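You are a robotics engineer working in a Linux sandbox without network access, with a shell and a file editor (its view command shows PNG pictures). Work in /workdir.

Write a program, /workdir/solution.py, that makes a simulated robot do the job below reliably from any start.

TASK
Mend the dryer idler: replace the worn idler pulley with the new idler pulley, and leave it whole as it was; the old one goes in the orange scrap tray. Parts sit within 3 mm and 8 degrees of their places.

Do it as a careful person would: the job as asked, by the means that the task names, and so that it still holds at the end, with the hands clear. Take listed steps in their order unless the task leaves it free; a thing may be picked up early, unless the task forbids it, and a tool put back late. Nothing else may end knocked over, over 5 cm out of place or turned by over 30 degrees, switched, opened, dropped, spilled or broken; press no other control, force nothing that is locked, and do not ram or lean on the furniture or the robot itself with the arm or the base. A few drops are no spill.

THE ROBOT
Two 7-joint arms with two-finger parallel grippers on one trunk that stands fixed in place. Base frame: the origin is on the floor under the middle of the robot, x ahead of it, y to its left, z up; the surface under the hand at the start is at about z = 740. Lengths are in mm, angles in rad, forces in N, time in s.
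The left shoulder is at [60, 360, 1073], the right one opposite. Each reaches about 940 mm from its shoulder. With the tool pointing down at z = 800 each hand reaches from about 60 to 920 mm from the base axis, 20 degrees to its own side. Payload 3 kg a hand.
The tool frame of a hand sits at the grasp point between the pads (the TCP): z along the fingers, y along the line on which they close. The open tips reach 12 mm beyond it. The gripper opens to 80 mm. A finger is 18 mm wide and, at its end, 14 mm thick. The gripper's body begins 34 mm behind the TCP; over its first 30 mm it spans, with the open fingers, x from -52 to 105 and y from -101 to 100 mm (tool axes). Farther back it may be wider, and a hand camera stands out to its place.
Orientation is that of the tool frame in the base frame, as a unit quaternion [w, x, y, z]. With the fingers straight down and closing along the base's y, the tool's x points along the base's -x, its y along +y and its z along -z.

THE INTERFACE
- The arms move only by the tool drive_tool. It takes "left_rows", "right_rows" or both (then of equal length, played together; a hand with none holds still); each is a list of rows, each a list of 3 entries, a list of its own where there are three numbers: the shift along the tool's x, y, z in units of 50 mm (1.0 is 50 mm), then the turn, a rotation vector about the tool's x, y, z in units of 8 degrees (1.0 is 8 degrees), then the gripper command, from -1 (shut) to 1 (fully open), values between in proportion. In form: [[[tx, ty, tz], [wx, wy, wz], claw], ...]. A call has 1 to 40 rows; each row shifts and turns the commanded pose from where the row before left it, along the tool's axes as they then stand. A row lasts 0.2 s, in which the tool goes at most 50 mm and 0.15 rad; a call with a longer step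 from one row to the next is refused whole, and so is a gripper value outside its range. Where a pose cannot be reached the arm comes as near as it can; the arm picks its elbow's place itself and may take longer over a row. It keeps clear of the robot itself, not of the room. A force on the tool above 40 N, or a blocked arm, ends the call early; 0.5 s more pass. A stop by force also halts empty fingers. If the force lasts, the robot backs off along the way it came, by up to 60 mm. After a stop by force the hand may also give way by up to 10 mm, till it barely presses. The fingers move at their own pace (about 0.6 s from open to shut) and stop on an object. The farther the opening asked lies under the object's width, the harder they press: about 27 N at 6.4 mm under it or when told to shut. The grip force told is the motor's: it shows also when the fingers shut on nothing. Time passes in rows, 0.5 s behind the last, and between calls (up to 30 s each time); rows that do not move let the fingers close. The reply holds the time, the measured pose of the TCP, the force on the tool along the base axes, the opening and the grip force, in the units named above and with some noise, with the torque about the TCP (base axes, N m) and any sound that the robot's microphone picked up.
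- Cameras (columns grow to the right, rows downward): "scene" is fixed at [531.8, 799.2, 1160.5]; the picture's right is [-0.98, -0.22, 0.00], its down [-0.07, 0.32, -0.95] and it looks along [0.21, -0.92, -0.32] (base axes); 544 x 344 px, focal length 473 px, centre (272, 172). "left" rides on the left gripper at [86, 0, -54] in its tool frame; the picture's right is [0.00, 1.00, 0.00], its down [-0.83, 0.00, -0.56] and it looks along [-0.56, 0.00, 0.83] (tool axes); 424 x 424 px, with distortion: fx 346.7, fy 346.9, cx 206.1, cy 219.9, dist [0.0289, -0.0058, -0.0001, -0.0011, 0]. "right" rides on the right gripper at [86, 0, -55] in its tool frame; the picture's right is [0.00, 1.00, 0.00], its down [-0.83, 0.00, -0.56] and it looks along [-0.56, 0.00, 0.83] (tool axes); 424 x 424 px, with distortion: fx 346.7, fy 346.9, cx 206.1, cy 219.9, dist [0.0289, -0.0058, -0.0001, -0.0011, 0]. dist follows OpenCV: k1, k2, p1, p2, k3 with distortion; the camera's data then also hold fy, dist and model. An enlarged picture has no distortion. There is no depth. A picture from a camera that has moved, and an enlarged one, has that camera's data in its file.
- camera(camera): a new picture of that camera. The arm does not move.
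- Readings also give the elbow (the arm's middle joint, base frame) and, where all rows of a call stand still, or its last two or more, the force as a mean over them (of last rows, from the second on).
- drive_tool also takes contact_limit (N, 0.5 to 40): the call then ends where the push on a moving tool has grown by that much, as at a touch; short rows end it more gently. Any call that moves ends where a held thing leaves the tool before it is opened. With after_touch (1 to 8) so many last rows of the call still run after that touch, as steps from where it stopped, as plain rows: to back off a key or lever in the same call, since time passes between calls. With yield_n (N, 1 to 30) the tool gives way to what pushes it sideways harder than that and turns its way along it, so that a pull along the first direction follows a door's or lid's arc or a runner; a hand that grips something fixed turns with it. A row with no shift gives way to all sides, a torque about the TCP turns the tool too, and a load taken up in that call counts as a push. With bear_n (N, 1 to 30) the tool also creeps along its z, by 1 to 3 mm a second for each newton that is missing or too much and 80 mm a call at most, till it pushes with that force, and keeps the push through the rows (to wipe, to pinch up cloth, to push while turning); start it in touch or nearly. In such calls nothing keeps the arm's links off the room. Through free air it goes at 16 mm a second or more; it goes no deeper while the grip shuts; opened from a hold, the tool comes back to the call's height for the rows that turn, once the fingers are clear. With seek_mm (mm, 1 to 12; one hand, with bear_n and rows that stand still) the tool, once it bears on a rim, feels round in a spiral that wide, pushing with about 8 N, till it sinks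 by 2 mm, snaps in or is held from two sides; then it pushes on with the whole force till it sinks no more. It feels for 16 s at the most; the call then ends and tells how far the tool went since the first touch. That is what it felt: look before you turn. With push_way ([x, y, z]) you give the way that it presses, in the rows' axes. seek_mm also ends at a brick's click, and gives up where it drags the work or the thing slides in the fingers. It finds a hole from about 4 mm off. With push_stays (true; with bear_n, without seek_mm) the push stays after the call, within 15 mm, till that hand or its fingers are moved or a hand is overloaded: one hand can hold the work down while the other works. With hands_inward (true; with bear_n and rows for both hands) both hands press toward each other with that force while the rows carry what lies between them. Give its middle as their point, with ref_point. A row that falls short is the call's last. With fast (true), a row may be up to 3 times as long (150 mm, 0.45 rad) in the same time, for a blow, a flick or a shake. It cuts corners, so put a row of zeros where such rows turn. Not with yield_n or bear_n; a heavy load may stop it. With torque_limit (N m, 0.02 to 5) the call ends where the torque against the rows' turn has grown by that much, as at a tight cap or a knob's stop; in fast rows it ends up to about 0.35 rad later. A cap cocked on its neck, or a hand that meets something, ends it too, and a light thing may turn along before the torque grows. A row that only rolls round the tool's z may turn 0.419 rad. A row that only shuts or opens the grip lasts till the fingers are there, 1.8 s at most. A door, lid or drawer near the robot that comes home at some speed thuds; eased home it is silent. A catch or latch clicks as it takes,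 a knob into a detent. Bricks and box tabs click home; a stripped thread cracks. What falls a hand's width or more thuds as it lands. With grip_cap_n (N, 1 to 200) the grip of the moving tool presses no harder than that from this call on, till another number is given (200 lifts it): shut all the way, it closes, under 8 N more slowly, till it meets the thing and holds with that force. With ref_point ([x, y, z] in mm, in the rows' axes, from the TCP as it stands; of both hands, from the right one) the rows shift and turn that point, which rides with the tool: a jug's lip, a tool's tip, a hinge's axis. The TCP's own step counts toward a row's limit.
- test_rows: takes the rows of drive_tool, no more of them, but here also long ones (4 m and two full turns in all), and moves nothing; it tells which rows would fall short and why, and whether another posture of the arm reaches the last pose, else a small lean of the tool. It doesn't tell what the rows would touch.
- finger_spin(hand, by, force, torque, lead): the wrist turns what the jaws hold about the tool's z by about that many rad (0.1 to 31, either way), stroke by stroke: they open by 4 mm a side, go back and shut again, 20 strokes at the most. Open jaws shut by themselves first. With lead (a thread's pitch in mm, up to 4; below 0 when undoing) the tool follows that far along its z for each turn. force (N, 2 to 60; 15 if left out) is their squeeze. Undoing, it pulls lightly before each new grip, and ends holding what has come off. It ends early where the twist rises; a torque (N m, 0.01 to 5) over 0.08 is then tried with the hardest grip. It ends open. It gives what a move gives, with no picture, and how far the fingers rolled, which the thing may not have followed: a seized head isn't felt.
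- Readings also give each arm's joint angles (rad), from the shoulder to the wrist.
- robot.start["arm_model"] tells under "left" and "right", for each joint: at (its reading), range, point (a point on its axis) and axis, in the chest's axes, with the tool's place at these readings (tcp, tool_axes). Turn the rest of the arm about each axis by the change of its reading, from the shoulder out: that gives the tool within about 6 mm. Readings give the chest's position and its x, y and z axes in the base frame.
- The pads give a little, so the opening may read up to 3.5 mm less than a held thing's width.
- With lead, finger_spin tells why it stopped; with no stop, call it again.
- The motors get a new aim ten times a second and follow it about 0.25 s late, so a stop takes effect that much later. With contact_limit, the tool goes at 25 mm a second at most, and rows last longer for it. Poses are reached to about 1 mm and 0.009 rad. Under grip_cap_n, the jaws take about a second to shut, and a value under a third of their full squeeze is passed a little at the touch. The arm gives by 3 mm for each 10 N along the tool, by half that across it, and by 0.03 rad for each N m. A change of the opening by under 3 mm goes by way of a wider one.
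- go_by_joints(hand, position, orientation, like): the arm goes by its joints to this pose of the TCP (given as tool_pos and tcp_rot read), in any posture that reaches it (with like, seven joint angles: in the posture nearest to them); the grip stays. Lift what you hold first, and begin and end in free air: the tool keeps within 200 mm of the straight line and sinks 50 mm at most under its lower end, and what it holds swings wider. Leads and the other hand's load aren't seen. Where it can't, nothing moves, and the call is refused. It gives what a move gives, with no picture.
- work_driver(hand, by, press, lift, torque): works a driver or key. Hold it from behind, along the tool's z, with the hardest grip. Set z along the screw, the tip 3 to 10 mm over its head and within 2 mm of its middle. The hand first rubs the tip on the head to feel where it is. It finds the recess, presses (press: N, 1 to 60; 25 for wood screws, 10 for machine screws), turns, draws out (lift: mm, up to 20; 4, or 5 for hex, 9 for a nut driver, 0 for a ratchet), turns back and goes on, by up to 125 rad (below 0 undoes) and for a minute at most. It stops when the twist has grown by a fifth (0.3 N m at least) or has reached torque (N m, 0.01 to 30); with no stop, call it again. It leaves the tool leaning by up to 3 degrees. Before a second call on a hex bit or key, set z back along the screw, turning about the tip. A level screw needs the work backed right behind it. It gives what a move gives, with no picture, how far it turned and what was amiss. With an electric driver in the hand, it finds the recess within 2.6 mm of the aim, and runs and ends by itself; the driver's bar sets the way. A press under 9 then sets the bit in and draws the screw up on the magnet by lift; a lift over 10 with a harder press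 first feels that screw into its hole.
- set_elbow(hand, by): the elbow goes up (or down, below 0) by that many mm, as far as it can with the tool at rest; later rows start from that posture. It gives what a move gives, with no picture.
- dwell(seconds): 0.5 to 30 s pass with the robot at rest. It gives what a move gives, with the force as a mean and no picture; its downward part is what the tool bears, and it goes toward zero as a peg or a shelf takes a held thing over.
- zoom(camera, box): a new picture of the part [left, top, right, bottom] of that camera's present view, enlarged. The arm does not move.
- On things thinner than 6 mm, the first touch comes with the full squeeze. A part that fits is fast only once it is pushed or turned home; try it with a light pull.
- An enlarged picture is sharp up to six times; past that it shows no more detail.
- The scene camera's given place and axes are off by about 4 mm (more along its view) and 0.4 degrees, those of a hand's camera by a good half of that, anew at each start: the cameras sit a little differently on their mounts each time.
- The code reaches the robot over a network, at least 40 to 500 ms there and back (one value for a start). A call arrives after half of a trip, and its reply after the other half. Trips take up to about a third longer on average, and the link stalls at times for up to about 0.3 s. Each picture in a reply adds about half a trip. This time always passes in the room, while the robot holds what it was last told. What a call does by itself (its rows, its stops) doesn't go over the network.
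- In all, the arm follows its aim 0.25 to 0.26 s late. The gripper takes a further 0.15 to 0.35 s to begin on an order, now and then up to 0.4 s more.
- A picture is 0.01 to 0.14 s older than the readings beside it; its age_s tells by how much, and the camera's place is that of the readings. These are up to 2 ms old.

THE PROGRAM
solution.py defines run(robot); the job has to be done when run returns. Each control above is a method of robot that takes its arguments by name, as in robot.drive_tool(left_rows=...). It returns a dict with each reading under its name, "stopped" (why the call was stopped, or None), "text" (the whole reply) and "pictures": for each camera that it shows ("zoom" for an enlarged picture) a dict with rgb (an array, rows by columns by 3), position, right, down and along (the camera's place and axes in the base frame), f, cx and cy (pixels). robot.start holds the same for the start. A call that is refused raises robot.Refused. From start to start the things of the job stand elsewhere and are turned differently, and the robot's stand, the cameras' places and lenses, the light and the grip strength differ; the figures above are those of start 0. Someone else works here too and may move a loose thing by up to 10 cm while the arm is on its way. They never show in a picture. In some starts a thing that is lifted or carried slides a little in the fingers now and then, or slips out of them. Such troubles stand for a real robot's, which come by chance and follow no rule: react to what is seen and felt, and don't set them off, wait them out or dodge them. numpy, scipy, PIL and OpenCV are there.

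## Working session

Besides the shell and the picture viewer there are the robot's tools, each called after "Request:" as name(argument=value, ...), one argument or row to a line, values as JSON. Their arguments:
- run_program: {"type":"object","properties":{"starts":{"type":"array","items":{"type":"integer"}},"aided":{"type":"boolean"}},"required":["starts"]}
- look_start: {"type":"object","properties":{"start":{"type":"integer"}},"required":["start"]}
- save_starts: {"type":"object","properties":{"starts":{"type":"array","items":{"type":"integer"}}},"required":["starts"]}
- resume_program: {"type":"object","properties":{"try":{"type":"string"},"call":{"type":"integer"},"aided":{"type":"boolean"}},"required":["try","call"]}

Start 0 reads:
t: 0.0
left_tool_pos: [517.5, 146.1, 994.6]
left_tcp_rot: [0.0, 0.0, 1.0, 0.0]
left_contact_force: [0.7, 0.1, -0.6]
left_wrist_torque: [0.02, 0.02, -0.02]
left_finger_gap: 79.9
left_grip_force: 0.0
left_joint angles: [0.353, -0.03, 0.086, 2.316, 0.003, 0.855, 0.436]
left_elbow: [126.0, 330.4, 1390.2]
right_tool_pos: [556.0, -216.4, 1036.0]
right_tcp_rot: [0.0, 0.0, 1.0, 0.0]
right_contact_force: [0.7, 0.0, 0.3]
right_wrist_torque: [0.01, -0.01, 0.0]
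right_finger_gap: 79.9
right_grip_force: 0.2
right_joint angles: [0.197, -0.054, 0.084, 2.229, 0.005, 0.967, 0.278]
right_elbow: [122.5, -340.1, 1394.3]
chest position: [-0.2, 0.1, 1073.2]
chest axes: [[1.0, 0.0004, 0.0], [-0.0004, 1.0, 0.0], [0.0, 0.0, 1.0]]
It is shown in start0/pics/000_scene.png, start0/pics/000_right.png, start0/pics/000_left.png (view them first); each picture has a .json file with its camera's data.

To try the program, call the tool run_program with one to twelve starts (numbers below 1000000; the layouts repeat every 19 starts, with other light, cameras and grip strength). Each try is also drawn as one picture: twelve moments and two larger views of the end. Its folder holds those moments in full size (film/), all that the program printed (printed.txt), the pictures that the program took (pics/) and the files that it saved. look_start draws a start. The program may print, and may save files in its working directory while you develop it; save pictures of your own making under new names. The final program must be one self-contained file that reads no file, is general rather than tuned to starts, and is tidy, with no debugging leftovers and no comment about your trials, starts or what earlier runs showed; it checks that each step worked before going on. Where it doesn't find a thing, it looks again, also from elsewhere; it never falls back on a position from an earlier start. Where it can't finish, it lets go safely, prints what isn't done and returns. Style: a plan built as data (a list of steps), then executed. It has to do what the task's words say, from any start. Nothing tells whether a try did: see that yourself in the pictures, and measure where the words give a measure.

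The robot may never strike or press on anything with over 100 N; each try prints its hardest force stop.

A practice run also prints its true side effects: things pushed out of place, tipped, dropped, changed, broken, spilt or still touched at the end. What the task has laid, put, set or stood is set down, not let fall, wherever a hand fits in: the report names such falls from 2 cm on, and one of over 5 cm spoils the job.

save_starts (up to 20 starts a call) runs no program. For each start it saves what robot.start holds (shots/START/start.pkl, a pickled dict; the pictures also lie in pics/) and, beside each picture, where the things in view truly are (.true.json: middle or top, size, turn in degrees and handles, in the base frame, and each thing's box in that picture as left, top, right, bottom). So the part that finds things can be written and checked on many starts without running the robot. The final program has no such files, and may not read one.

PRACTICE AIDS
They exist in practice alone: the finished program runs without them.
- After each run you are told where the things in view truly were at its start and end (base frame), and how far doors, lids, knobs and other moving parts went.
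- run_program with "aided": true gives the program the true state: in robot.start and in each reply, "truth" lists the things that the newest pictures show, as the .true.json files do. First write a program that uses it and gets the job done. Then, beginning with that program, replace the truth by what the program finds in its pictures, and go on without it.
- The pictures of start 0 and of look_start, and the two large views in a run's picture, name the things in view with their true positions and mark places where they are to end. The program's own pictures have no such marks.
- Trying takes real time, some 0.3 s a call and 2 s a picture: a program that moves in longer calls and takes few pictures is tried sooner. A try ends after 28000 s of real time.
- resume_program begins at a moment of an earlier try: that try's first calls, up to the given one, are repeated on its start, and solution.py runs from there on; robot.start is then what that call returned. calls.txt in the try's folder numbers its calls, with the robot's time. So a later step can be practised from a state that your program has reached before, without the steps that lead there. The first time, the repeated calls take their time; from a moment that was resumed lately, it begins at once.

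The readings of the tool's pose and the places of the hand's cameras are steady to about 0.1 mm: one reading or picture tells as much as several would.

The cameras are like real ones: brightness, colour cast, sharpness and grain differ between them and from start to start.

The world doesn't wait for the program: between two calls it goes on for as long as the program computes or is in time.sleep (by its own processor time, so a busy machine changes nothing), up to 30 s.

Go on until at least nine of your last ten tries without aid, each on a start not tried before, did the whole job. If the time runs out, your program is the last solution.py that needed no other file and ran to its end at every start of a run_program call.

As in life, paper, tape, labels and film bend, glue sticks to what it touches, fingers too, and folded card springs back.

```bash
cd /workdir; ls -laR . | head -50; cat start0/pics/*.json; nproc; free -g; python3 -V; pip list 2>/dev/null
```

```text
.:
total 16
drwxr-xr-x  4 agent agent 4096 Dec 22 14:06 .
drwxr-xr-x 22 root  root  4096 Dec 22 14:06 ..
drwxr-xr-x  2 agent agent 4096 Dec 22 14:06 pics
drwxr-xr-x  3 agent agent 4096 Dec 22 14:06 start0

./pics:
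total 8
drwxr-xr-x 2 agent agent 4096 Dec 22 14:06 .
drwxr-xr-x 4 agent agent 4096 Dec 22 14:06 ..

./start0:
total 12
drwxr-xr-x 3 agent agent 4096 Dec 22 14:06 .
drwxr-xr-x 4 agent agent 4096 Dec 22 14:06 ..
drwxr-xr-x 2 agent agent 4096 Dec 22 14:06 pics

./start0/pics:
total 672
drwxr-xr-x 2 agent agent   4096 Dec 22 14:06 .
drwxr-xr-x 3 agent agent   4096 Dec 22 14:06 ..
-rw-r--r-- 1 agent agent    271 Jan  1  1970 000_left.json
-rw-r--r-- 1 agent agent 193974 Jan  1  1970 000_left.png
-rw-r--r-- 1 agent agent    272 Jan  1  1970 000_right.json
-rw-r--r-- 1 agent agent 194753 Jan  1  1970 000_right.png
-rw-r--r-- 1 agent agent    196 Jan  1  1970 000_scene.json
-rw-r--r-- 1 agent agent 273704 Jan  1  1970 000_scene.png
{"position": [431.8, 146.9, 1049.1], "right": [-0.0017, 1.0, -0.0012], "down": [0.8269, 0.0021, 0.5623], "along": [0.5623, 0.0, -0.8269], "f": 346.7, "cx": 206.1, "cy": 219.9, "fy": 346.9, "dist": [0.0289, -0.0058, -0.0001, -0.0011, 0], "model": "radial", "age_s": 0.029}{"position": [470.9, -216.5, 1090.6], "right": [-0.0019, 1.0, -0.0013], "down": [0.8268, 0.0024, 0.5625], "along": [0.5625, 0.0, -0.8268], "f": 346.7, "cx": 206.1, "cy": 219.9, "fy": 346.9, "dist": [0.0289, -0.0058, -0.0001, -0.0011, 0], "model": "radial", "age_s": 0.021}{"position": [531.8, 799.2, 1160.5], "right": [-0.9755, -0.2201, 0.0], "down": [-0.0714, 0.3163, -0.946], "along": [0.2082, -0.9228, -0.3243], "f": 472.6, "cx": 272.0, "cy": 172.0, "age_s": 0.032}2
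               total        used        free      shared  buff/cache   available
Mem:               3           0           3           0           0           3
Swap:              0           0           0
Python 3.13.15
```

View /workdir/start0/pics/000_scene.png

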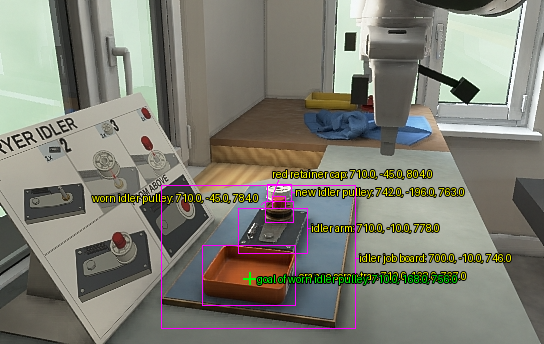

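View /workdir/start0/pics/000_right.png

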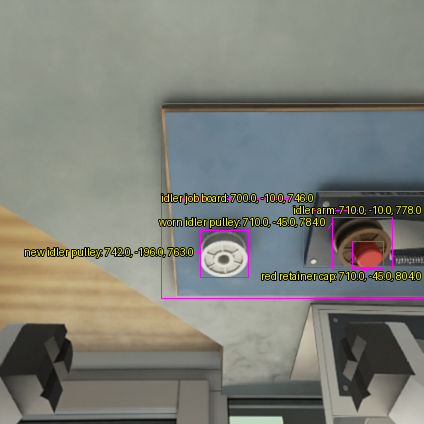

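View /workdir/start0/pics/000_left.png

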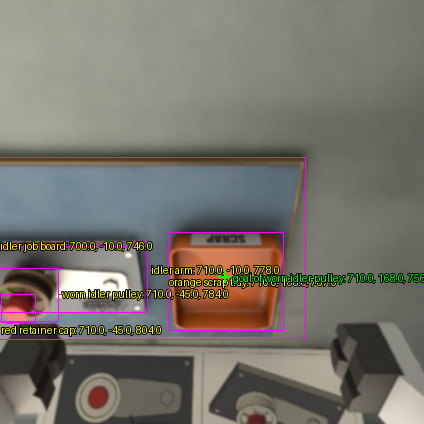

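Request:
save_starts(
  starts=[0,1,2,3,4,5,6,7,8,9,10,11,12,13,14,15,16,17,18],
)

```text
shots/0: start.pkl, pics/000_scene.true.json, pics/000_right.true.json, pics/000_left.true.json
shots/1: start.pkl, pics/000_scene.true.json, pics/000_right.true.json, pics/000_left.true.json
shots/2: start.pkl, pics/000_scene.true.json, pics/000_right.true.json, pics/000_left.true.json
shots/3: start.pkl, pics/000_scene.true.json, pics/000_right.true.json, pics/000_left.true.json
shots/4: start.pkl, pics/000_scene.true.json, pics/000_right.true.json, pics/000_left.true.json
shots/5: start.pkl, pics/000_scene.true.json, pics/000_right.true.json, pics/000_left.true.json
shots/6: start.pkl, pics/000_scene.true.json, pics/000_right.true.json, pics/000_left.true.json
shots/7: start.pkl, pics/000_scene.true.json, pics/000_right.true.json, pics/000_left.true.json
shots/8: start.pkl, pics/000_scene.true.json, pics/000_right.true.json, pics/000_left.true.json
shots/9: start.pkl, pics/000_scene.true.json, pics/000_right.true.json, pics/000_left.true.json
shots/10: start.pkl, pics/000_scene.true.json, pics/000_right.true.json, pics/000_left.true.json
shots/11: start.pkl, pics/000_scene.true.json, pics/000_right.true.json, pics/000_left.true.json
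shots/12: start.pkl, pics/000_scene.true.json, pics/000_right.true.json, pics/000_left.true.json
shots/13: start.pkl, pics/000_scene.true.json, pics/000_right.true.json, pics/000_left.true.json
shots/14: start.pkl, pics/000_scene.true.json, pics/000_right.true.json, pics/000_left.true.json
shots/15: start.pkl, pics/000_scene.true.json, pics/000_right.true.json, pics/000_left.true.json
shots/16: start.pkl, pics/000_scene.true.json, pics/000_right.true.json, pics/000_left.true.json
shots/17: start.pkl, pics/000_scene.true.json, pics/000_right.true.json, pics/000_left.true.json
shots/18: start.pkl, pics/000_scene.true.json, pics/000_right.true.json, pics/000_left.true.json
```

```bash
cd /workdir; ls -R shots/0; cat shots/0/pics/*.true.json; python3 -c "
import pickle
d=pickle.load(open('shots/0/start.pkl','rb'))
for k,v in d.items():
    if k=='pictures':
        for c,p in v.items(): print(c,{a:(b if a!='rgb' else b.shape) for a,b in p.items()})
    else: print(k,repr(v))
"
```

```text
shots/0:
pics
start.pkl

shots/0/pics:
000_left.json
000_left.png
000_left.true.json
000_right.json
000_right.png
000_right.true.json
000_scene.json
000_scene.png
000_scene.true.json
{"time_s": 0.0, "things": [{"name": "new idler pulley", "centre": [742.0, -196.0, 763.0], "size": [56.0, 55.0, 22.0], "yaw": -172.0, "tilt": 0, "foot_top_z": [752.0, 774.0]}, {"name": "red retainer cap", "centre": [710.0, -45.0, 804.0], "size": [26.0, 26.0, 16.0], "yaw": -90.0, "tilt": 0, "foot_top_z": [796.0, 812.0], "box": [1, 294, 35, 322]}, {"name": "worn idler pulley", "centre": [710.0, -45.0, 784.0], "size": [56.0, 55.0, 22.0], "yaw": -90.0, "tilt": 0, "foot_top_z": [773.0, 795.0], "box": [-7, 268, 58, 321]}, {"name": "scrap tray", "top": [710.0, 168.0, 756.0], "size": [109.0, 119.0], "yaw": -90.0}, {"name":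 "orange scrap tray", "centre": [710.0, 168.0, 767.0], "size": [115.0, 125.0, 30.0], "yaw": -90.0, "tilt": 0, "foot_top_z": [752.0, 782.0], "box": [169, 232, 283, 330]}, {"name": "idler arm", "centre": [710.0, -10.0, 778.0], "size": [170.0, 100.0, 53.0], "yaw": -90.0, "tilt": 0, "foot_top_z": [752.0, 805.0], "box": [-16, 241, 147, 312]}, {"name": "idler job board", "centre": [700.0, -10.0, 746.0], "size": [500.0, 260.0, 12.0], "yaw": -90.0, "tilt": 0, "foot_top_z": [740.0, 752.0], "box": [-16, 157, 305, 339]}]}{"time_s": 0.0, "things": [{"name": "new idler pulley", "centre": [742.0, -196.0, 763.0], "size": [56.0, 55.0, 22.0], "yaw": -172.0, "tilt": 0, "foot_top_z": [752.0, 774.0], "box": [200, 230, 248, 277]}, {"name": "red retainer cap", "centre": [710.0, -45.0, 804.0], "size": [26.0, 26.0, 16.0], "yaw": -90.0, "tilt": 0, "foot_top_z": [796.0, 812.0], "box": [352, 241, 383, 268]}, {"name": "worn idler pulley", "centre": [710.0, -45.0, 784.0], "size": [56.0, 55.0, 22.0], "yaw": -90.0, "tilt": 0, "foot_top_z": [773.0, 795.0], "box": [332, 217, 392, 269]}, {"name": "scrap tray", "top": [710.0, 168.0, 756.0], "size": [109.0, 119.0], "yaw": -90.0}, {"name": "orange scrap tray", "centre": [710.0, 168.0, 767.0], "size": [115.0, 125.0, 30.0], "yaw": -90.0, "tilt": 0, "foot_top_z": [752.0, 782.0]}, {"name": "idler arm", "centre": [710.0, -10.0, 778.0], "size": [170.0, 100.0, 53.0], "yaw": -90.0, "tilt": 0, "foot_top_z": [752.0, 805.0], "box": [303, 191, 427, 267]}, {"name": "idler job board", "centre": [700.0, -10.0, 746.0], "size": [500.0, 260.0, 12.0], "yaw": -90.0, "tilt": 0, "foot_top_z": [740.0, 752.0], "box": [161, 103, 427, 298]}]}{"time_s": 0.0, "things": [{"name": "new idler pulley", "centre": [742.0, -196.0, 763.0], "size": [56.0, 55.0, 22.0], "yaw": -172.0, "tilt": 0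, "foot_top_z": [752.0, 774.0], "box": [267, 184, 291, 201]}, {"name": "red retainer cap", "centre": [710.0, -45.0, 804.0], "size": [26.0, 26.0, 16.0], "yaw": -90.0, "tilt": 0, "foot_top_z": [796.0, 812.0], "box": [272, 196, 285, 208]}, {"name": "worn idler pulley", "centre": [710.0, -45.0, 784.0], "size": [56.0, 55.0, 22.0], "yaw": -90.0, "tilt": 0, "foot_top_z": [773.0, 795.0], "box": [265, 201, 293, 222]}, {"name": "scrap tray", "top": [710.0, 168.0, 756.0], "size": [109.0, 119.0], "yaw": -90.0}, {"name": "orange scrap tray", "centre": [710.0, 168.0, 767.0], "size": [115.0, 125.0, 30.0], "yaw": -90.0, "tilt": 0, "foot_top_z": [752.0, 782.0], "box": [202, 245, 295, 305]}, {"name": "idler arm", "centre": [710.0, -10.0, 778.0], "size": [170.0, 100.0, 53.0], "yaw": -90.0, "tilt": 0, "foot_top_z": [752.0, 805.0], "box": [238, 208, 307, 253]}, {"name": "idler job board", "centre": [700.0, -10.0, 746.0], "size": [500.0, 260.0, 12.0], "yaw": -90.0, "tilt": 0, "foot_top_z": [740.0, 752.0], "box": [161, 185, 355, 328]}]}stopped None
text 't: 0.0\nleft_tool_pos: [517.5, 146.1, 994.6]\nleft_tcp_rot: [0.0, 0.0, 1.0, 0.0]\nleft_contact_force: [0.7, 0.1, -0.6]\nleft_wrist_torque: [0.02, 0.02, -0.02]\nleft_finger_gap: 79.9\nleft_grip_force: 0.0\nleft_joint angles: [0.353, -0.03, 0.086, 2.316, 0.003, 0.855, 0.436]\nleft_elbow: [126.0, 330.4, 1390.2]\nright_tool_pos: [556.0, -216.4, 1036.0]\nright_tcp_rot: [0.0, 0.0, 1.0, 0.0]\nright_contact_force: [0.7, 0.0, 0.3]\nright_wrist_torque: [0.01, -0.01, 0.0]\nright_finger_gap: 79.9\nright_grip_force: 0.2\nright_joint angles: [0.197, -0.054, 0.084, 2.229, 0.005, 0.967, 0.278]\nright_elbow: [122.5, -340.1, 1394.3]\nchest position: [-0.2, 0.1, 1073.2]\nchest axes: [[1.0, 0.0004, 0.0], [-0.0004, 1.0, 0.0], [0.0, 0.0, 1.0]]'
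t 0.0
left_tool_pos [517.5, 146.1, 994.6]
left_tcp_rot [0.0, 0.0, 1.0, 0.0]
left_contact_force [0.7, 0.1, -0.6]
left_wrist_torque [0.02, 0.02, -0.02]
left_finger_gap 79.9
left_grip_force 0.0
left_joint angles [0.353, -0.03, 0.086, 2.316, 0.003, 0.855, 0.436]
left_elbow [126.0, 330.4, 1390.2]
right_tool_pos [556.0, -216.4, 1036.0]
right_tcp_rot [0.0, 0.0, 1.0, 0.0]
right_contact_force [0.7, 0.0, 0.3]
right_wrist_torque [0.01, -0.01, 0.0]
right_finger_gap 79.9
right_grip_force 0.2
right_joint angles [0.197, -0.054, 0.084, 2.229, 0.005, 0.967, 0.278]
right_elbow [122.5, -340.1, 1394.3]
chest position [-0.2, 0.1, 1073.2]
chest axes [[1.0, 0.0004, 0.0], [-0.0004, 1.0, 0.0], [0.0, 0.0, 1.0]]
scene {'position': array([ 531.8,  799.2, 1160.5]), 'right': array([-0.9755, -0.2201,  0.    ]), 'down': array([-0.0714,  0.3163, -0.946 ]), 'along': array([ 0.2082, -0.9228, -0.3243]), 'f': 472.6, 'cx': 272.0, 'cy': 172.0, 'age_s': 0.032, 'rgb': (344, 544, 3)}
right {'position': array([ 470.9, -216.5, 1090.6]), 'right': array([-0.0019,  1.    , -0.0013]), 'down': array([0.8268, 0.0024, 0.5625]), 'along': array([ 0.5625,  0.    , -0.8268]), 'f': 346.7, 'cx': 206.1, 'cy': 219.9, 'fy': 346.9, 'dist': array([ 0.0289, -0.0058, -0.0001, -0.0011,  0.    ]), 'model': 'radial', 'age_s': 0.021, 'rgb': (424, 424, 3)}
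left {'position': array([ 431.8,  146.9, 1049.1]), 'right': array([-0.0017,  1.    , -0.0012]), 'down': array([0.8269, 0.0021, 0.5623]), 'along': array([ 0.5623,  0.    , -0.8269]), 'f': 346.7, 'cx': 206.1, 'cy': 219.9, 'fy': 346.9, 'dist': array([ 0.0289, -0.0058, -0.0001, -0.0011,  0.    ]), 'model': 'radial', 'age_s': 0.029, 'rgb': (424, 424, 3)}
arm_model {'left': {'at': [0.35256, -0.02932, 0.08482, 2.31535, 0.00332, 0.85556, 0.43546], 'range': [[-2.86234, 2.86234], [-1.72788, 1.72788], [-2.86234, 2.86234], [0.10472, 3.03687], [-2.86234, 2.86234], [-0.57596, 3.12414], [-3.64774, 2.07694]], 'point': [[60.0, 360.0, 0.0], [60.0, 360.0, 0.0], [51.3, 363.2, 315.9], [126.0, 328.3, 318.3], [437.8, 183.0, 128.7], [437.8, 183.0, 128.7], [517.6, 145.9, 21.7]], 'axis': [[0.0, 0.0, -1.0], [0.3453, 0.9385, 0.0], [0.0274, -0.0101, -0.9996], [0.4235, 0.9059, 0.0025], [-0.6845, 0.3182, 0.6559], [0.4216, 0.9068, 0.0], [0.0001, -0.0001, 1.0]], 'slides': [False, False, False, False, False, False, False], 'tcp': [517.6, 145.9, -78.3], 'tool_axes': [[-1.0, -0.0003, 0.0001], [-0.0003, 1.0, 0.0001], [-0.0001, 0.0001, -1.0]]}, 'right': {'at': [0.19792, -0.05411, 0.08325, 2.22826, 0.00541, 0.96709, 0.27733], 'range': [[-2.86234, 2.86234], [-1.72788, 1.72788], [-2.86234, 2.86234], [0.10472, 3.03687], [-2.86234, 2.86234], [-0.57596, 3.12414], [-3.64774, 2.07694]], 'point': [[60.0, -360.0, 0.0], [60.0, -360.0, 0.0], [43.3, -363.4, 315.5], [122.4, -340.5, 320.0], [471.3, -240.5, 169.9], [471.3, -240.5, 169.9], [556.0, -216.4, 62.9]], 'axis': [[0.0, 0.0, 1.0], [-0.1966, 0.9805, 0.0], [-0.053, -0.0106, 0.9985], [-0.2773, 0.9608, -0.0045], [0.7917, 0.2258, -0.5676], [-0.2743, 0.9617, 0.0], [0.0001, 0.0, -1.0]], 'slides': [False, False, False, False, False, False, False], 'tcp': [556.0, -216.4, -37.1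], 'tool_axes': [[-1.0, -0.0004, -0.0001], [-0.0004, 1.0, 0.0], [0.0001, 0.0, -1.0]]}}
```

```bash
cd /workdir; mkdir -p v; cat > mont.py <<'E'
import sys, numpy as np
from PIL import Image, ImageDraw
def mont(ims, cols, out, scale=1, labels=None):
    ims=[Image.open(i).convert('RGB') if isinstance(i,str) else (Image.fromarray(i) if isinstance(i,np.ndarray) else i) for i in ims]
    ims=[i.resize((int(i.width*scale),int(i.height*scale)),Image.LANCZOS) for i in ims]
    w=max(i.width for i in ims);h=max(i.height for i in ims)
    rows=(len(ims)+cols-1)//cols
    M=Image.new('RGB',(w*cols,h*rows))
    d=ImageDraw.Draw(M)
    for k,i in enumerate(ims):
        M.paste(i,((k%cols)*w,(k//cols)*h))
        if labels: d.text(((k%cols)*w+3,(k//cols)*h+3),str(labels[k]),fill=(255,255,0))
    M.save(out)
if __name__=='__main__':
    out=sys.argv[1]; cols=int(sys.argv[2]); sc=float(sys.argv[3])
    mont(sys.argv[4:],cols,out,sc,[s.split('/')[-1] for s in sys.argv[4:]])
E
python3 -c "
from mont import *
import pickle,json
mont([pickle.load(open(f'shots/{s}/start.pkl','rb'))['pictures']['scene']['rgb'] for s in range(12)],3,'v/a.png',1,range(12))
for s in range(19):
    d=pickle.load(open(f'shots/{s}/start.pkl','rb'))
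    T={}
    for c in ['scene','left','right']:
        for t in json.load(open(f'shots/{s}/pics/000_{c}.true.json'))['things']: T[t['name']]=t
    print(s,d['left_tool_pos'],d['right_tool_pos'],d['pictures']['scene']['position'],d['chest position'])
    for n,t in T.items(): print('    ',n,t.get('centre',t.get('top')),t['size'],t['yaw'])
"
```

```text
0 [517.5, 146.1, 994.6] [556.0, -216.4, 1036.0] [ 531.8  799.2 1160.5] [-0.2, 0.1, 1073.2]
     new idler pulley [742.0, -196.0, 763.0] [56.0, 55.0, 22.0] -172.0
     red retainer cap [710.0, -45.0, 804.0] [26.0, 26.0, 16.0] -90.0
     worn idler pulley [710.0, -45.0, 784.0] [56.0, 55.0, 22.0] -90.0
     scrap tray [710.0, 168.0, 756.0] [109.0, 119.0] -90.0
     orange scrap tray [710.0, 168.0, 767.0] [115.0, 125.0, 30.0] -90.0
     idler arm [710.0, -10.0, 778.0] [170.0, 100.0, 53.0] -90.0
     idler job board [700.0, -10.0, 746.0] [500.0, 260.0, 12.0] -90.0
1 [590.7, 285.8, 1043.1] [594.0, -299.8, 1094.1] [ 110.8 -560.4 1209.8] [-0.0, 0.2, 1073.0]
     new idler pulley [718.0, -161.0, 763.0] [56.0, 55.0, 22.0] -164.0
     red retainer cap [710.0, 5.0, 804.0] [26.0, 26.0, 16.0] -90.0
     worn idler pulley [710.0, 5.0, 784.0] [56.0, 55.0, 22.0] -90.0
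     scrap tray [710.0, 218.0, 756.0] [109.0, 119.0] -90.0
     orange scrap tray [710.0, 218.0, 767.0] [115.0, 125.0, 30.0] -90.0
     idler arm [710.0, 40.0, 778.0] [170.0, 100.0, 53.0] -90.0
     idler job board [700.0, 40.0, 746.0] [500.0, 260.0, 12.0] -90.0
2 [576.3, 215.0, 1048.3] [434.4, -286.7, 1008.0] [ 359.6  990.  1385.9] [0.2, -0.1, 1073.1]
     new idler pulley [656.0, -263.0, 763.0] [56.0, 55.0, 22.0] 70.0
     red retainer cap [760.0, -95.0, 804.0] [26.0, 26.0, 16.0] -90.0
     worn idler pulley [760.0, -95.0, 784.0] [56.0, 55.0, 22.0] -90.0
     scrap tray [760.0, 118.0, 756.0] [109.0, 119.0] -90.0
     orange scrap tray [760.0, 118.0, 767.0] [115.0, 125.0, 30.0] -90.0
     idler arm [760.0, -60.0, 778.0] [170.0, 100.0, 53.0] -90.0
     idler job board [750.0, -60.0, 746.0] [500.0, 260.0, 12.0] -90.0
3 [444.8, 278.0, 1018.6] [588.0, -192.1, 1062.0] [ 176.7 -647.7 1168. ] [-0.1, -0.1, 1073.0]
     new idler pulley [552.0, -26.0, 763.0] [56.0, 55.0, 22.0] 7.0
     red retainer cap [660.0, 55.0, 804.0] [26.0, 26.0, 16.0] -90.0
     worn idler pulley [660.0, 55.0, 784.0] [56.0, 55.0, 22.0] -90.0
     scrap tray [660.0, 268.0, 756.0] [109.0, 119.0] -90.0
     orange scrap tray [660.0, 268.0, 767.0] [115.0, 125.0, 30.0] -90.0
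     idler arm [660.0, 90.0, 778.0] [170.0, 100.0, 53.0] -90.0
     idler job board [650.0, 90.0, 746.0] [500.0, 260.0, 12.0] -90.0
4 [482.2, 179.6, 1089.6] [523.1, -153.5, 1068.2] [ 141.1 1068.7 1095. ] [0.1, 0.1, 1073.1]
     new idler pulley [709.0, -178.0, 763.0] [56.0, 55.0, 22.0] 102.0
     red retainer cap [660.0, 5.0, 804.0] [26.0, 26.0, 16.0] -90.0
     worn idler pulley [660.0, 5.0, 784.0] [56.0, 55.0, 22.0] -90.0
     scrap tray [660.0, 218.0, 756.0] [109.0, 119.0] -90.0
     orange scrap tray [660.0, 218.0, 767.0] [115.0, 125.0, 30.0] -90.0
     idler arm [660.0, 40.0, 778.0] [170.0, 100.0, 53.0] -90.0
     idler job board [650.0, 40.0, 746.0] [500.0, 260.0, 12.0] -90.0
5 [587.4, 191.2, 1008.8] [638.5, -218.2, 1089.4] [ 393.1 1088.2 1335.5] [0.0, 0.0, 1073.1]
     new idler pulley [659.0, -56.0, 763.0] [56.0, 55.0, 22.0] -178.0
     red retainer cap [760.0, -45.0, 804.0] [26.0, 26.0, 16.0] -90.0
     worn idler pulley [760.0, -45.0, 784.0] [56.0, 55.0, 22.0] -90.0
     scrap tray [760.0, 168.0, 756.0] [109.0, 119.0] -90.0
     orange scrap tray [760.0, 168.0, 767.0] [115.0, 125.0, 30.0] -90.0
     idler arm [760.0, -10.0, 778.0] [170.0, 100.0, 53.0] -90.0
     idler job board [750.0, -10.0, 746.0] [500.0, 260.0, 12.0] -90.0
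6 [503.1, 128.1, 1025.6] [517.5, -409.5, 1034.8] [ -18.4 -688.3 1078.2] [-0.1, -0.1, 1073.2]
     new idler pulley [617.0, -280.0, 763.0] [56.0, 55.0, 22.0] -56.0
     red retainer cap [660.0, -145.0, 804.0] [26.0, 26.0, 16.0] -90.0
     worn idler pulley [660.0, -145.0, 784.0] [56.0, 55.0, 22.0] -90.0
     scrap tray [660.0, 68.0, 756.0] [109.0, 119.0] -90.0
     orange scrap tray [660.0, 68.0, 767.0] [115.0, 125.0, 30.0] -90.0
     idler arm [660.0, -110.0, 778.0] [170.0, 100.0, 53.0] -90.0
     idler job board [650.0, -110.0, 746.0] [500.0, 260.0, 12.0] -90.0
7 [524.9, 296.7, 1057.0] [549.0, -222.8, 1070.0] [ 340.   797.5 1048.6] [0.0, 0.0, 1073.0]
     new idler pulley [696.0, -165.0, 762.0] [56.0, 55.0, 22.0] 11.0
     red retainer cap [710.0, 55.0, 804.0] [26.0, 26.0, 16.0] -90.0
     worn idler pulley [710.0, 55.0, 784.0] [56.0, 55.0, 22.0] -90.0
     scrap tray [710.0, 268.0, 756.0] [109.0, 119.0] -90.0
     orange scrap tray [710.0, 268.0, 767.0] [115.0, 125.0, 30.0] -90.0
     idler arm [710.0, 90.0, 778.0] [170.0, 100.0, 53.0] -90.0
     idler job board [700.0, 90.0, 746.0] [500.0, 260.0, 12.0] -90.0
8 [537.2, 233.6, 1012.8] [636.1, -266.7, 1046.0] [ 250.2 -608.1 1179.3] [-0.0, 0.0, 1073.1]
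     new idler pulley [751.0, -153.0, 763.0] [56.0, 55.0, 22.0] 69.0
     red retainer cap [760.0, -45.0, 804.0] [26.0, 26.0, 16.0] -90.0
     worn idler pulley [760.0, -45.0, 784.0] [56.0, 55.0, 22.0] -90.0
     scrap tray [760.0, 168.0, 756.0] [109.0, 119.0] -90.0
     orange scrap tray [760.0, 168.0, 767.0] [115.0, 125.0, 30.0] -90.0
     idler arm [760.0, -10.0, 778.0] [170.0, 100.0, 53.0] -90.0
     idler job board [750.0, -10.0, 746.0] [500.0, 260.0, 12.0] -90.0
9 [550.5, 166.3, 1006.3] [611.5, -304.5, 1034.2] [ 465.2  718.1 1168.8] [-0.0, 0.0, 1073.0]
     new idler pulley [743.0, -182.0, 763.0] [56.0, 55.0, 22.0] 99.0
     red retainer cap [710.0, -45.0, 804.0] [26.0, 26.0, 16.0] -90.0
     worn idler pulley [710.0, -45.0, 784.0] [56.0, 55.0, 22.0] -90.0
     scrap tray [710.0, 168.0, 756.0] [109.0, 119.0] -90.0
     orange scrap tray [710.0, 168.0, 767.0] [115.0, 125.0, 30.0] -90.0
     idler arm [710.0, -10.0, 778.0] [170.0, 100.0, 53.0] -90.0
     idler job board [700.0, -10.0, 746.0] [500.0, 260.0, 12.0] -90.0
10 [594.7, 243.9, 1033.4] [514.6, -828.7, 1008.5] [ 140.7  560.4 1188. ] [0.1, 0.2, 1073.0]
     new idler pulley [699.0, -249.0, 763.0] [56.0, 55.0, 22.0] -117.0
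     red retainer cap [710.0, -45.0, 804.0] [26.0, 26.0, 16.0] -90.0
     worn idler pulley [710.0, -45.0, 784.0] [56.0, 55.0, 22.0] -90.0
     scrap tray [710.0, 168.0, 756.0] [109.0, 119.0] -90.0Traceback (most recent call last):
  File "<string>", line 11, in <module>
    for n,t in T.items(): print('    ',n,t.get('centre',t.get('top')),t['size'],t['yaw'])
                                                                      ~^^^^^^^^
KeyError: 'size'
```

View /workdir/v/a.png

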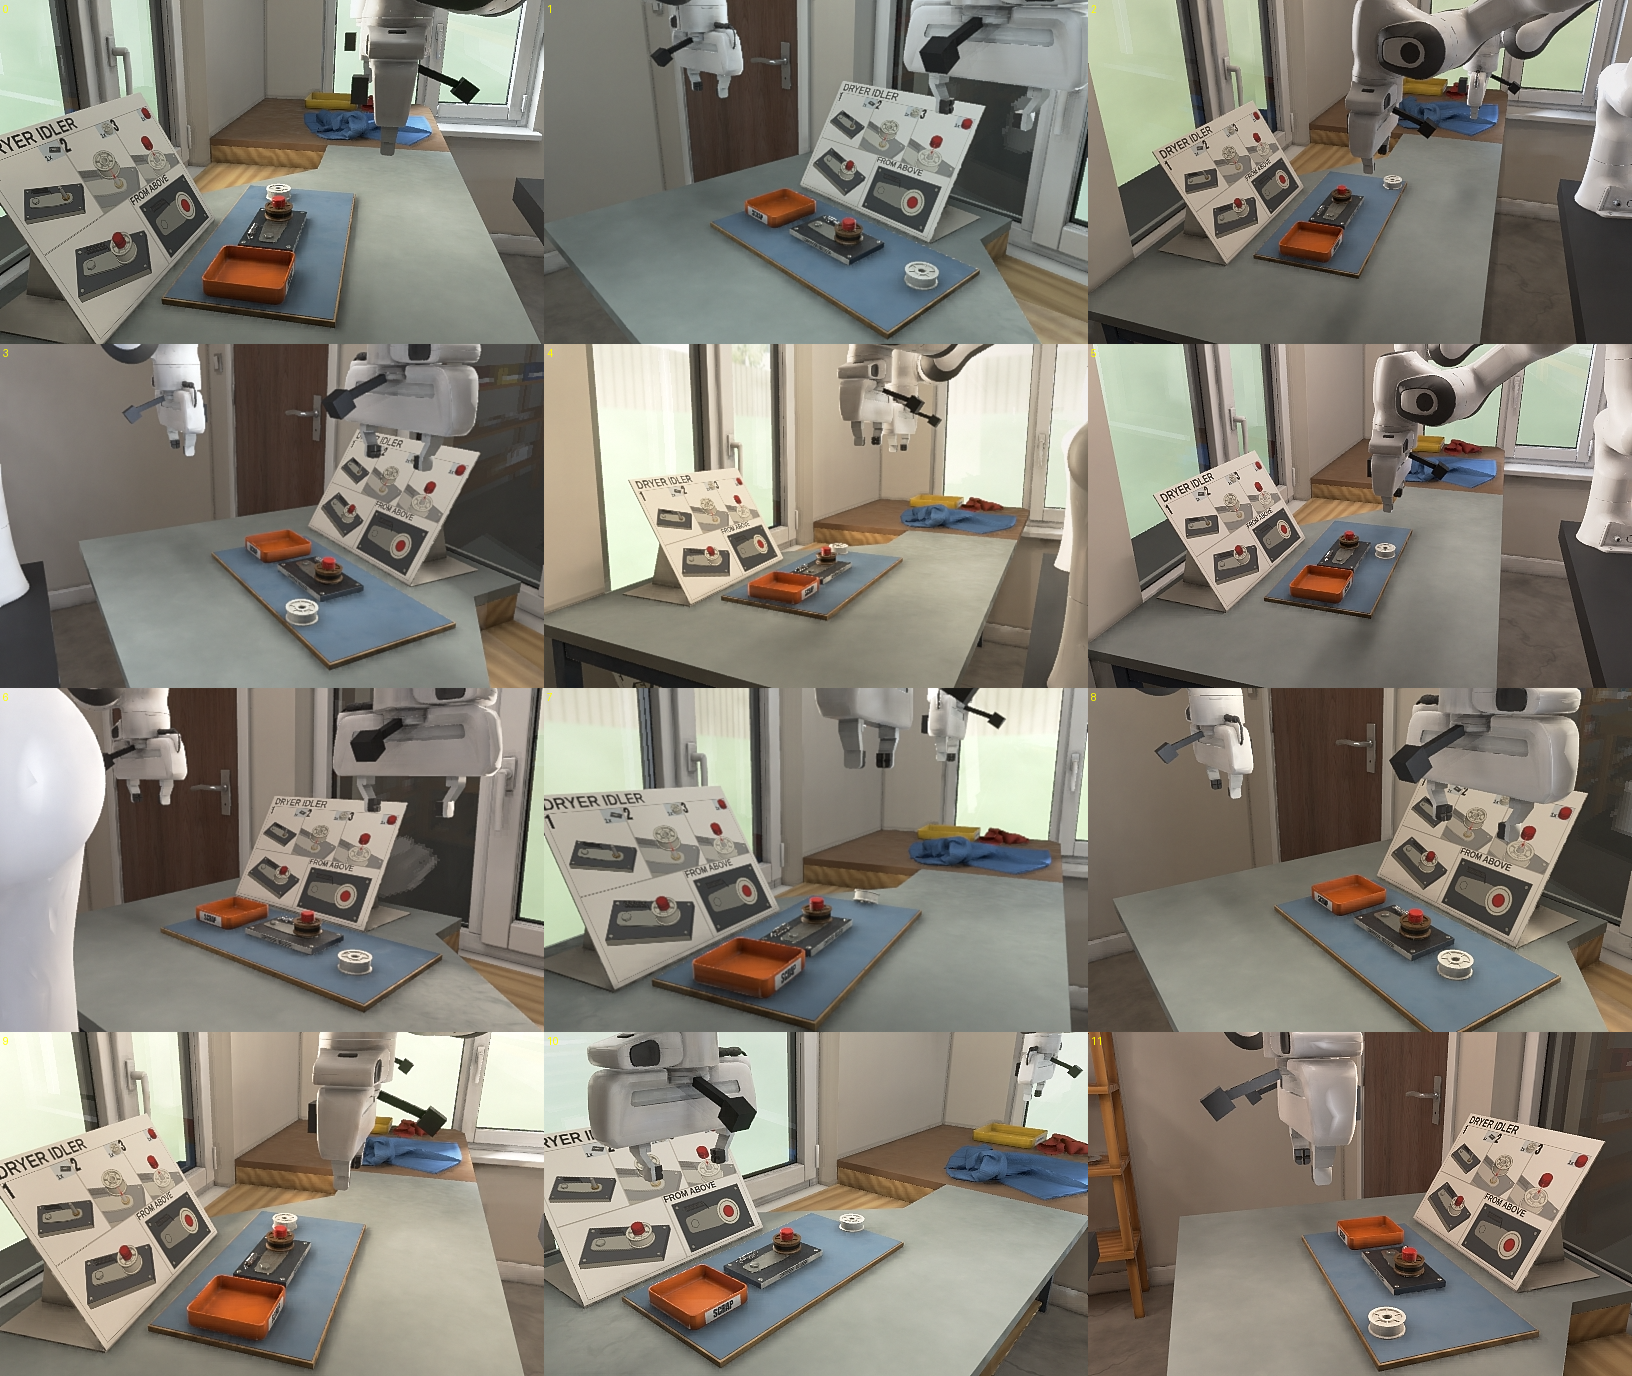

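```bash
cd /workdir; python3 -c "
from mont import *
import pickle,json
for s in range(19):
    d=pickle.load(open(f'shots/{s}/start.pkl','rb'))
    T={}
    for c in ['scene','left','right']:
        for t in json.load(open(f'shots/{s}/pics/000_{c}.true.json'))['things']: T[t['name']]=t
    print(s,d['left_tool_pos'],d['right_tool_pos'],d['left_tcp_rot'],d['right_tcp_rot'], d['pictures']['right']['f'], d['pictures']['scene']['f'])
    print('    ',[(n[:5],t.get('centre',t.get('top')),t.get('yaw')) for n,t in T.items() if n in('new idler pulley','red retainer cap','idler job board','orange scrap tray')])
    for n,t in T.items():
        if n not in ('new idler pulley','red retainer cap','idler job board','orange scrap tray','worn idler pulley','scrap tray','idler arm'): print('      ',t)
mont([pickle.load(open(f'shots/{s}/start.pkl','rb'))['pictures']['scene']['rgb'] for s in range(12,19)],3,'v/a.png',1,range(12,19))
"
```

```text
0 [517.5, 146.1, 994.6] [556.0, -216.4, 1036.0] [0.0, 0.0, 1.0, 0.0] [0.0, 0.0, 1.0, 0.0] 346.7 472.6
     [('new i', [742.0, -196.0, 763.0], -172.0), ('red r', [710.0, -45.0, 804.0], -90.0), ('orang', [710.0, 168.0, 767.0], -90.0), ('idler', [700.0, -10.0, 746.0], -90.0)]
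1 [590.7, 285.8, 1043.1] [594.0, -299.8, 1094.1] [0.0, 0.0, 1.0, 0.0] [0.0, 0.0, 1.0, 0.0] 346.7 472.6
     [('new i', [718.0, -161.0, 763.0], -164.0), ('red r', [710.0, 5.0, 804.0], -90.0), ('orang', [710.0, 218.0, 767.0], -90.0), ('idler', [700.0, 40.0, 746.0], -90.0)]
2 [576.3, 215.0, 1048.3] [434.4, -286.7, 1008.0] [0.0, 0.0, 1.0, 0.0] [0.0, 0.0, 1.0, 0.0] 346.7 472.6
     [('new i', [656.0, -263.0, 763.0], 70.0), ('red r', [760.0, -95.0, 804.0], -90.0), ('orang', [760.0, 118.0, 767.0], -90.0), ('idler', [750.0, -60.0, 746.0], -90.0)]
3 [444.8, 278.0, 1018.6] [588.0, -192.1, 1062.0] [0.0, 0.0, 1.0, 0.0] [0.0, 0.0, 1.0, 0.0] 346.7 472.6
     [('new i', [552.0, -26.0, 763.0], 7.0), ('red r', [660.0, 55.0, 804.0], -90.0), ('orang', [660.0, 268.0, 767.0], -90.0), ('idler', [650.0, 90.0, 746.0], -90.0)]
4 [482.2, 179.6, 1089.6] [523.1, -153.5, 1068.2] [0.0, 0.0, 1.0, 0.0] [0.0, 0.0, 1.0, 0.0] 346.7 472.6
     [('new i', [709.0, -178.0, 763.0], 102.0), ('red r', [660.0, 5.0, 804.0], -90.0), ('orang', [660.0, 218.0, 767.0], -90.0), ('idler', [650.0, 40.0, 746.0], -90.0)]
5 [587.4, 191.2, 1008.8] [638.5, -218.2, 1089.4] [0.0, 0.0, 1.0, 0.0] [0.0, 0.0, 1.0, 0.0] 346.7 472.6
     [('new i', [659.0, -56.0, 763.0], -178.0), ('red r', [760.0, -45.0, 804.0], -90.0), ('orang', [760.0, 168.0, 767.0], -90.0), ('idler', [750.0, -10.0, 746.0], -90.0)]
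6 [503.1, 128.1, 1025.6] [517.5, -409.5, 1034.8] [0.0, 0.0, 1.0, 0.0] [0.0, 0.0, 1.0, 0.0] 346.7 472.6
     [('new i', [617.0, -280.0, 763.0], -56.0), ('red r', [660.0, -145.0, 804.0], -90.0), ('orang', [660.0, 68.0, 767.0], -90.0), ('idler', [650.0, -110.0, 746.0], -90.0)]
7 [524.9, 296.7, 1057.0] [549.0, -222.8, 1070.0] [0.0, 0.0, 1.0, 0.0] [0.0, 0.0, 1.0, 0.0] 346.7 472.6
     [('new i', [696.0, -165.0, 762.0], 11.0), ('red r', [710.0, 55.0, 804.0], -90.0), ('orang', [710.0, 268.0, 767.0], -90.0), ('idler', [700.0, 90.0, 746.0], -90.0)]
8 [537.2, 233.6, 1012.8] [636.1, -266.7, 1046.0] [0.0, 0.0, 1.0, 0.0] [0.0, 0.0, 1.0, 0.0] 346.7 472.6
     [('new i', [751.0, -153.0, 763.0], 69.0), ('red r', [760.0, -45.0, 804.0], -90.0), ('orang', [760.0, 168.0, 767.0], -90.0), ('idler', [750.0, -10.0, 746.0], -90.0)]
9 [550.5, 166.3, 1006.3] [611.5, -304.5, 1034.2] [0.0, 0.0, 1.0, 0.0] [0.0, 0.0, 1.0, 0.0] 346.7 456.0
     [('new i', [743.0, -182.0, 763.0], 99.0), ('red r', [710.0, -45.0, 804.0], -90.0), ('orang', [710.0, 168.0, 767.0], -90.0), ('idler', [700.0, -10.0, 746.0], -90.0)]
10 [594.7, 243.9, 1033.4] [514.6, -828.7, 1008.5] [0.0, 0.0, 1.0, 0.0] [0.0, 0.0, 1.0, 0.0] 346.7 470.3
     [('new i', [699.0, -249.0, 763.0], -117.0), ('red r', [710.0, -45.0, 804.0], -90.0), ('orang', [710.0, 168.0, 767.0], -90.0), ('idler', [700.0, -10.0, 746.0], -90.0)]
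       {'name': 'blue work t-shirt', 'centre': [611.0, -971.0, 755.0], 'corners': [[423.0, -756.0, 742.0], [344.0, -1234.0, 742.0], [834.0, -1194.0, 742.0], [695.0, -770.0, 747.0]], 'top_z': 824.0, 'own_corners': [[423.0, -756.0, 742.0], [344.0, -1234.0, 742.0], [837.0, -1167.0, 741.0], [730.0, -810.0, 741.0]], 'lies_open': 0.54, 'neck': [734.0, -872.0, 754.0], 'box': [-18, -4, 292, 328]}
       {'name': 'idler leaflet', 'centre': [956.0, 83.0, 873.0], 'size': [420.0, 193.0, 265.0], 'yaw': -89.0, 'tilt': 0, 'foot_top_z': [740.0, 1005.0]}
11 [624.5, 289.0, 998.4] [535.5, -212.5, 1035.7] [0.0, 0.0, 1.0, 0.0] [0.0, 0.0, 1.0, 0.0] 346.7 472.6
     [('new i', [662.0, -134.0, 763.0], 10.0), ('red r', [760.0, 5.0, 804.0], -90.0), ('orang', [760.0, 218.0, 767.0], -90.0), ('idler', [750.0, 40.0, 746.0], -90.0)]
12 [606.0, 177.5, 1015.2] [613.0, -274.1, 1068.5] [0.0, 0.0, 1.0, 0.0] [0.0, 0.0, 1.0, 0.0] 346.7 472.6
     [('new i', [651.0, -144.0, 763.0], 76.0), ('red r', [760.0, -45.0, 804.0], -90.0), ('orang', [760.0, 168.0, 767.0], -90.0), ('idler', [750.0, -10.0, 746.0], -90.0)]
       {'name': 'idler leaflet', 'centre': [997.0, 59.0, 873.0], 'size': [420.0, 193.0, 265.0], 'yaw': -91.0, 'tilt': 0, 'foot_top_z': [740.0, 1005.0], 'box': [274, 284, 428, 443]}
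13 [490.1, 277.4, 1008.1] [625.0, -178.1, 1065.8] [0.0, -0.001, 1.0, 0.0] [0.0, 0.0, 1.0, 0.0] 346.7 471.3
     [('new i', [638.0, -120.0, 763.0], 12.0), ('red r', [710.0, 5.0, 804.0], -90.0), ('orang', [710.0, 218.0, 767.0], -90.0), ('idler', [700.0, 40.0, 746.0], -90.0)]
14 [555.5, 223.5, 1078.9] [603.8, -353.0, 1038.8] [0.0, 0.0, 1.0, 0.0] [0.0, 0.0, 1.0, 0.0] 346.7 472.6
     [('new i', [782.0, -289.0, 763.0], -168.0), ('red r', [760.0, -95.0, 804.0], -90.0), ('orang', [760.0, 118.0, 767.0], -90.0), ('idler', [750.0, -60.0, 746.0], -90.0)]
15 [659.9, 200.1, 1018.3] [440.1, -337.4, 1091.6] [0.0, 0.0, 1.0, 0.0] [0.0, 0.0, 1.0, 0.0] 346.7 472.6
     [('new i', [645.0, -304.0, 763.0], 99.0), ('red r', [710.0, -145.0, 804.0], -90.0), ('orang', [710.0, 68.0, 767.0], -90.0), ('idler', [700.0, -110.0, 746.0], -90.0)]
       {'name': 'idler leaflet', 'centre': [966.0, 4.0, 873.0], 'size': [420.0, 193.0, 265.0], 'yaw': -92.0, 'tilt': 0, 'foot_top_z': [740.0, 1005.0], 'box': [268, 326, 428, 443]}
16 [505.1, 253.8, 1059.0] [535.3, -175.4, 1036.4] [0.0, 0.0, 1.0, 0.0] [0.0, -0.001, 1.0, 0.0] 346.7 427.8
     [('new i', [694.0, -216.0, 761.0], 95.0), ('red r', [660.0, 5.0, 804.0], -90.0), ('orang', [660.0, 218.0, 767.0], -90.0), ('idler', [650.0, 40.0, 746.0], -90.0)]
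17 [546.9, 251.7, 1090.4] [647.2, -210.4, 1020.6] [0.0, 0.0, 1.0, 0.0] [0.0, 0.0, 1.0, 0.0] 346.7 472.6
     [('new i', [617.0, 14.0, 763.0], -95.0), ('red r', [710.0, 5.0, 804.0], -90.0), ('orang', [710.0, 218.0, 767.0], -90.0), ('idler', [700.0, 40.0, 746.0], -90.0)]
18 [553.3, 269.6, 1010.2] [550.0, -255.9, 1102.2] [0.0, 0.0, 1.0, 0.0] [0.0, 0.0, 1.0, 0.0] 346.7 472.6
     [('new i', [705.0, -168.0, 763.0], -109.0), ('red r', [760.0, -45.0, 804.0], -90.0), ('orang', [760.0, 168.0, 767.0], -90.0), ('idler', [750.0, -10.0, 746.0], -90.0)]
```

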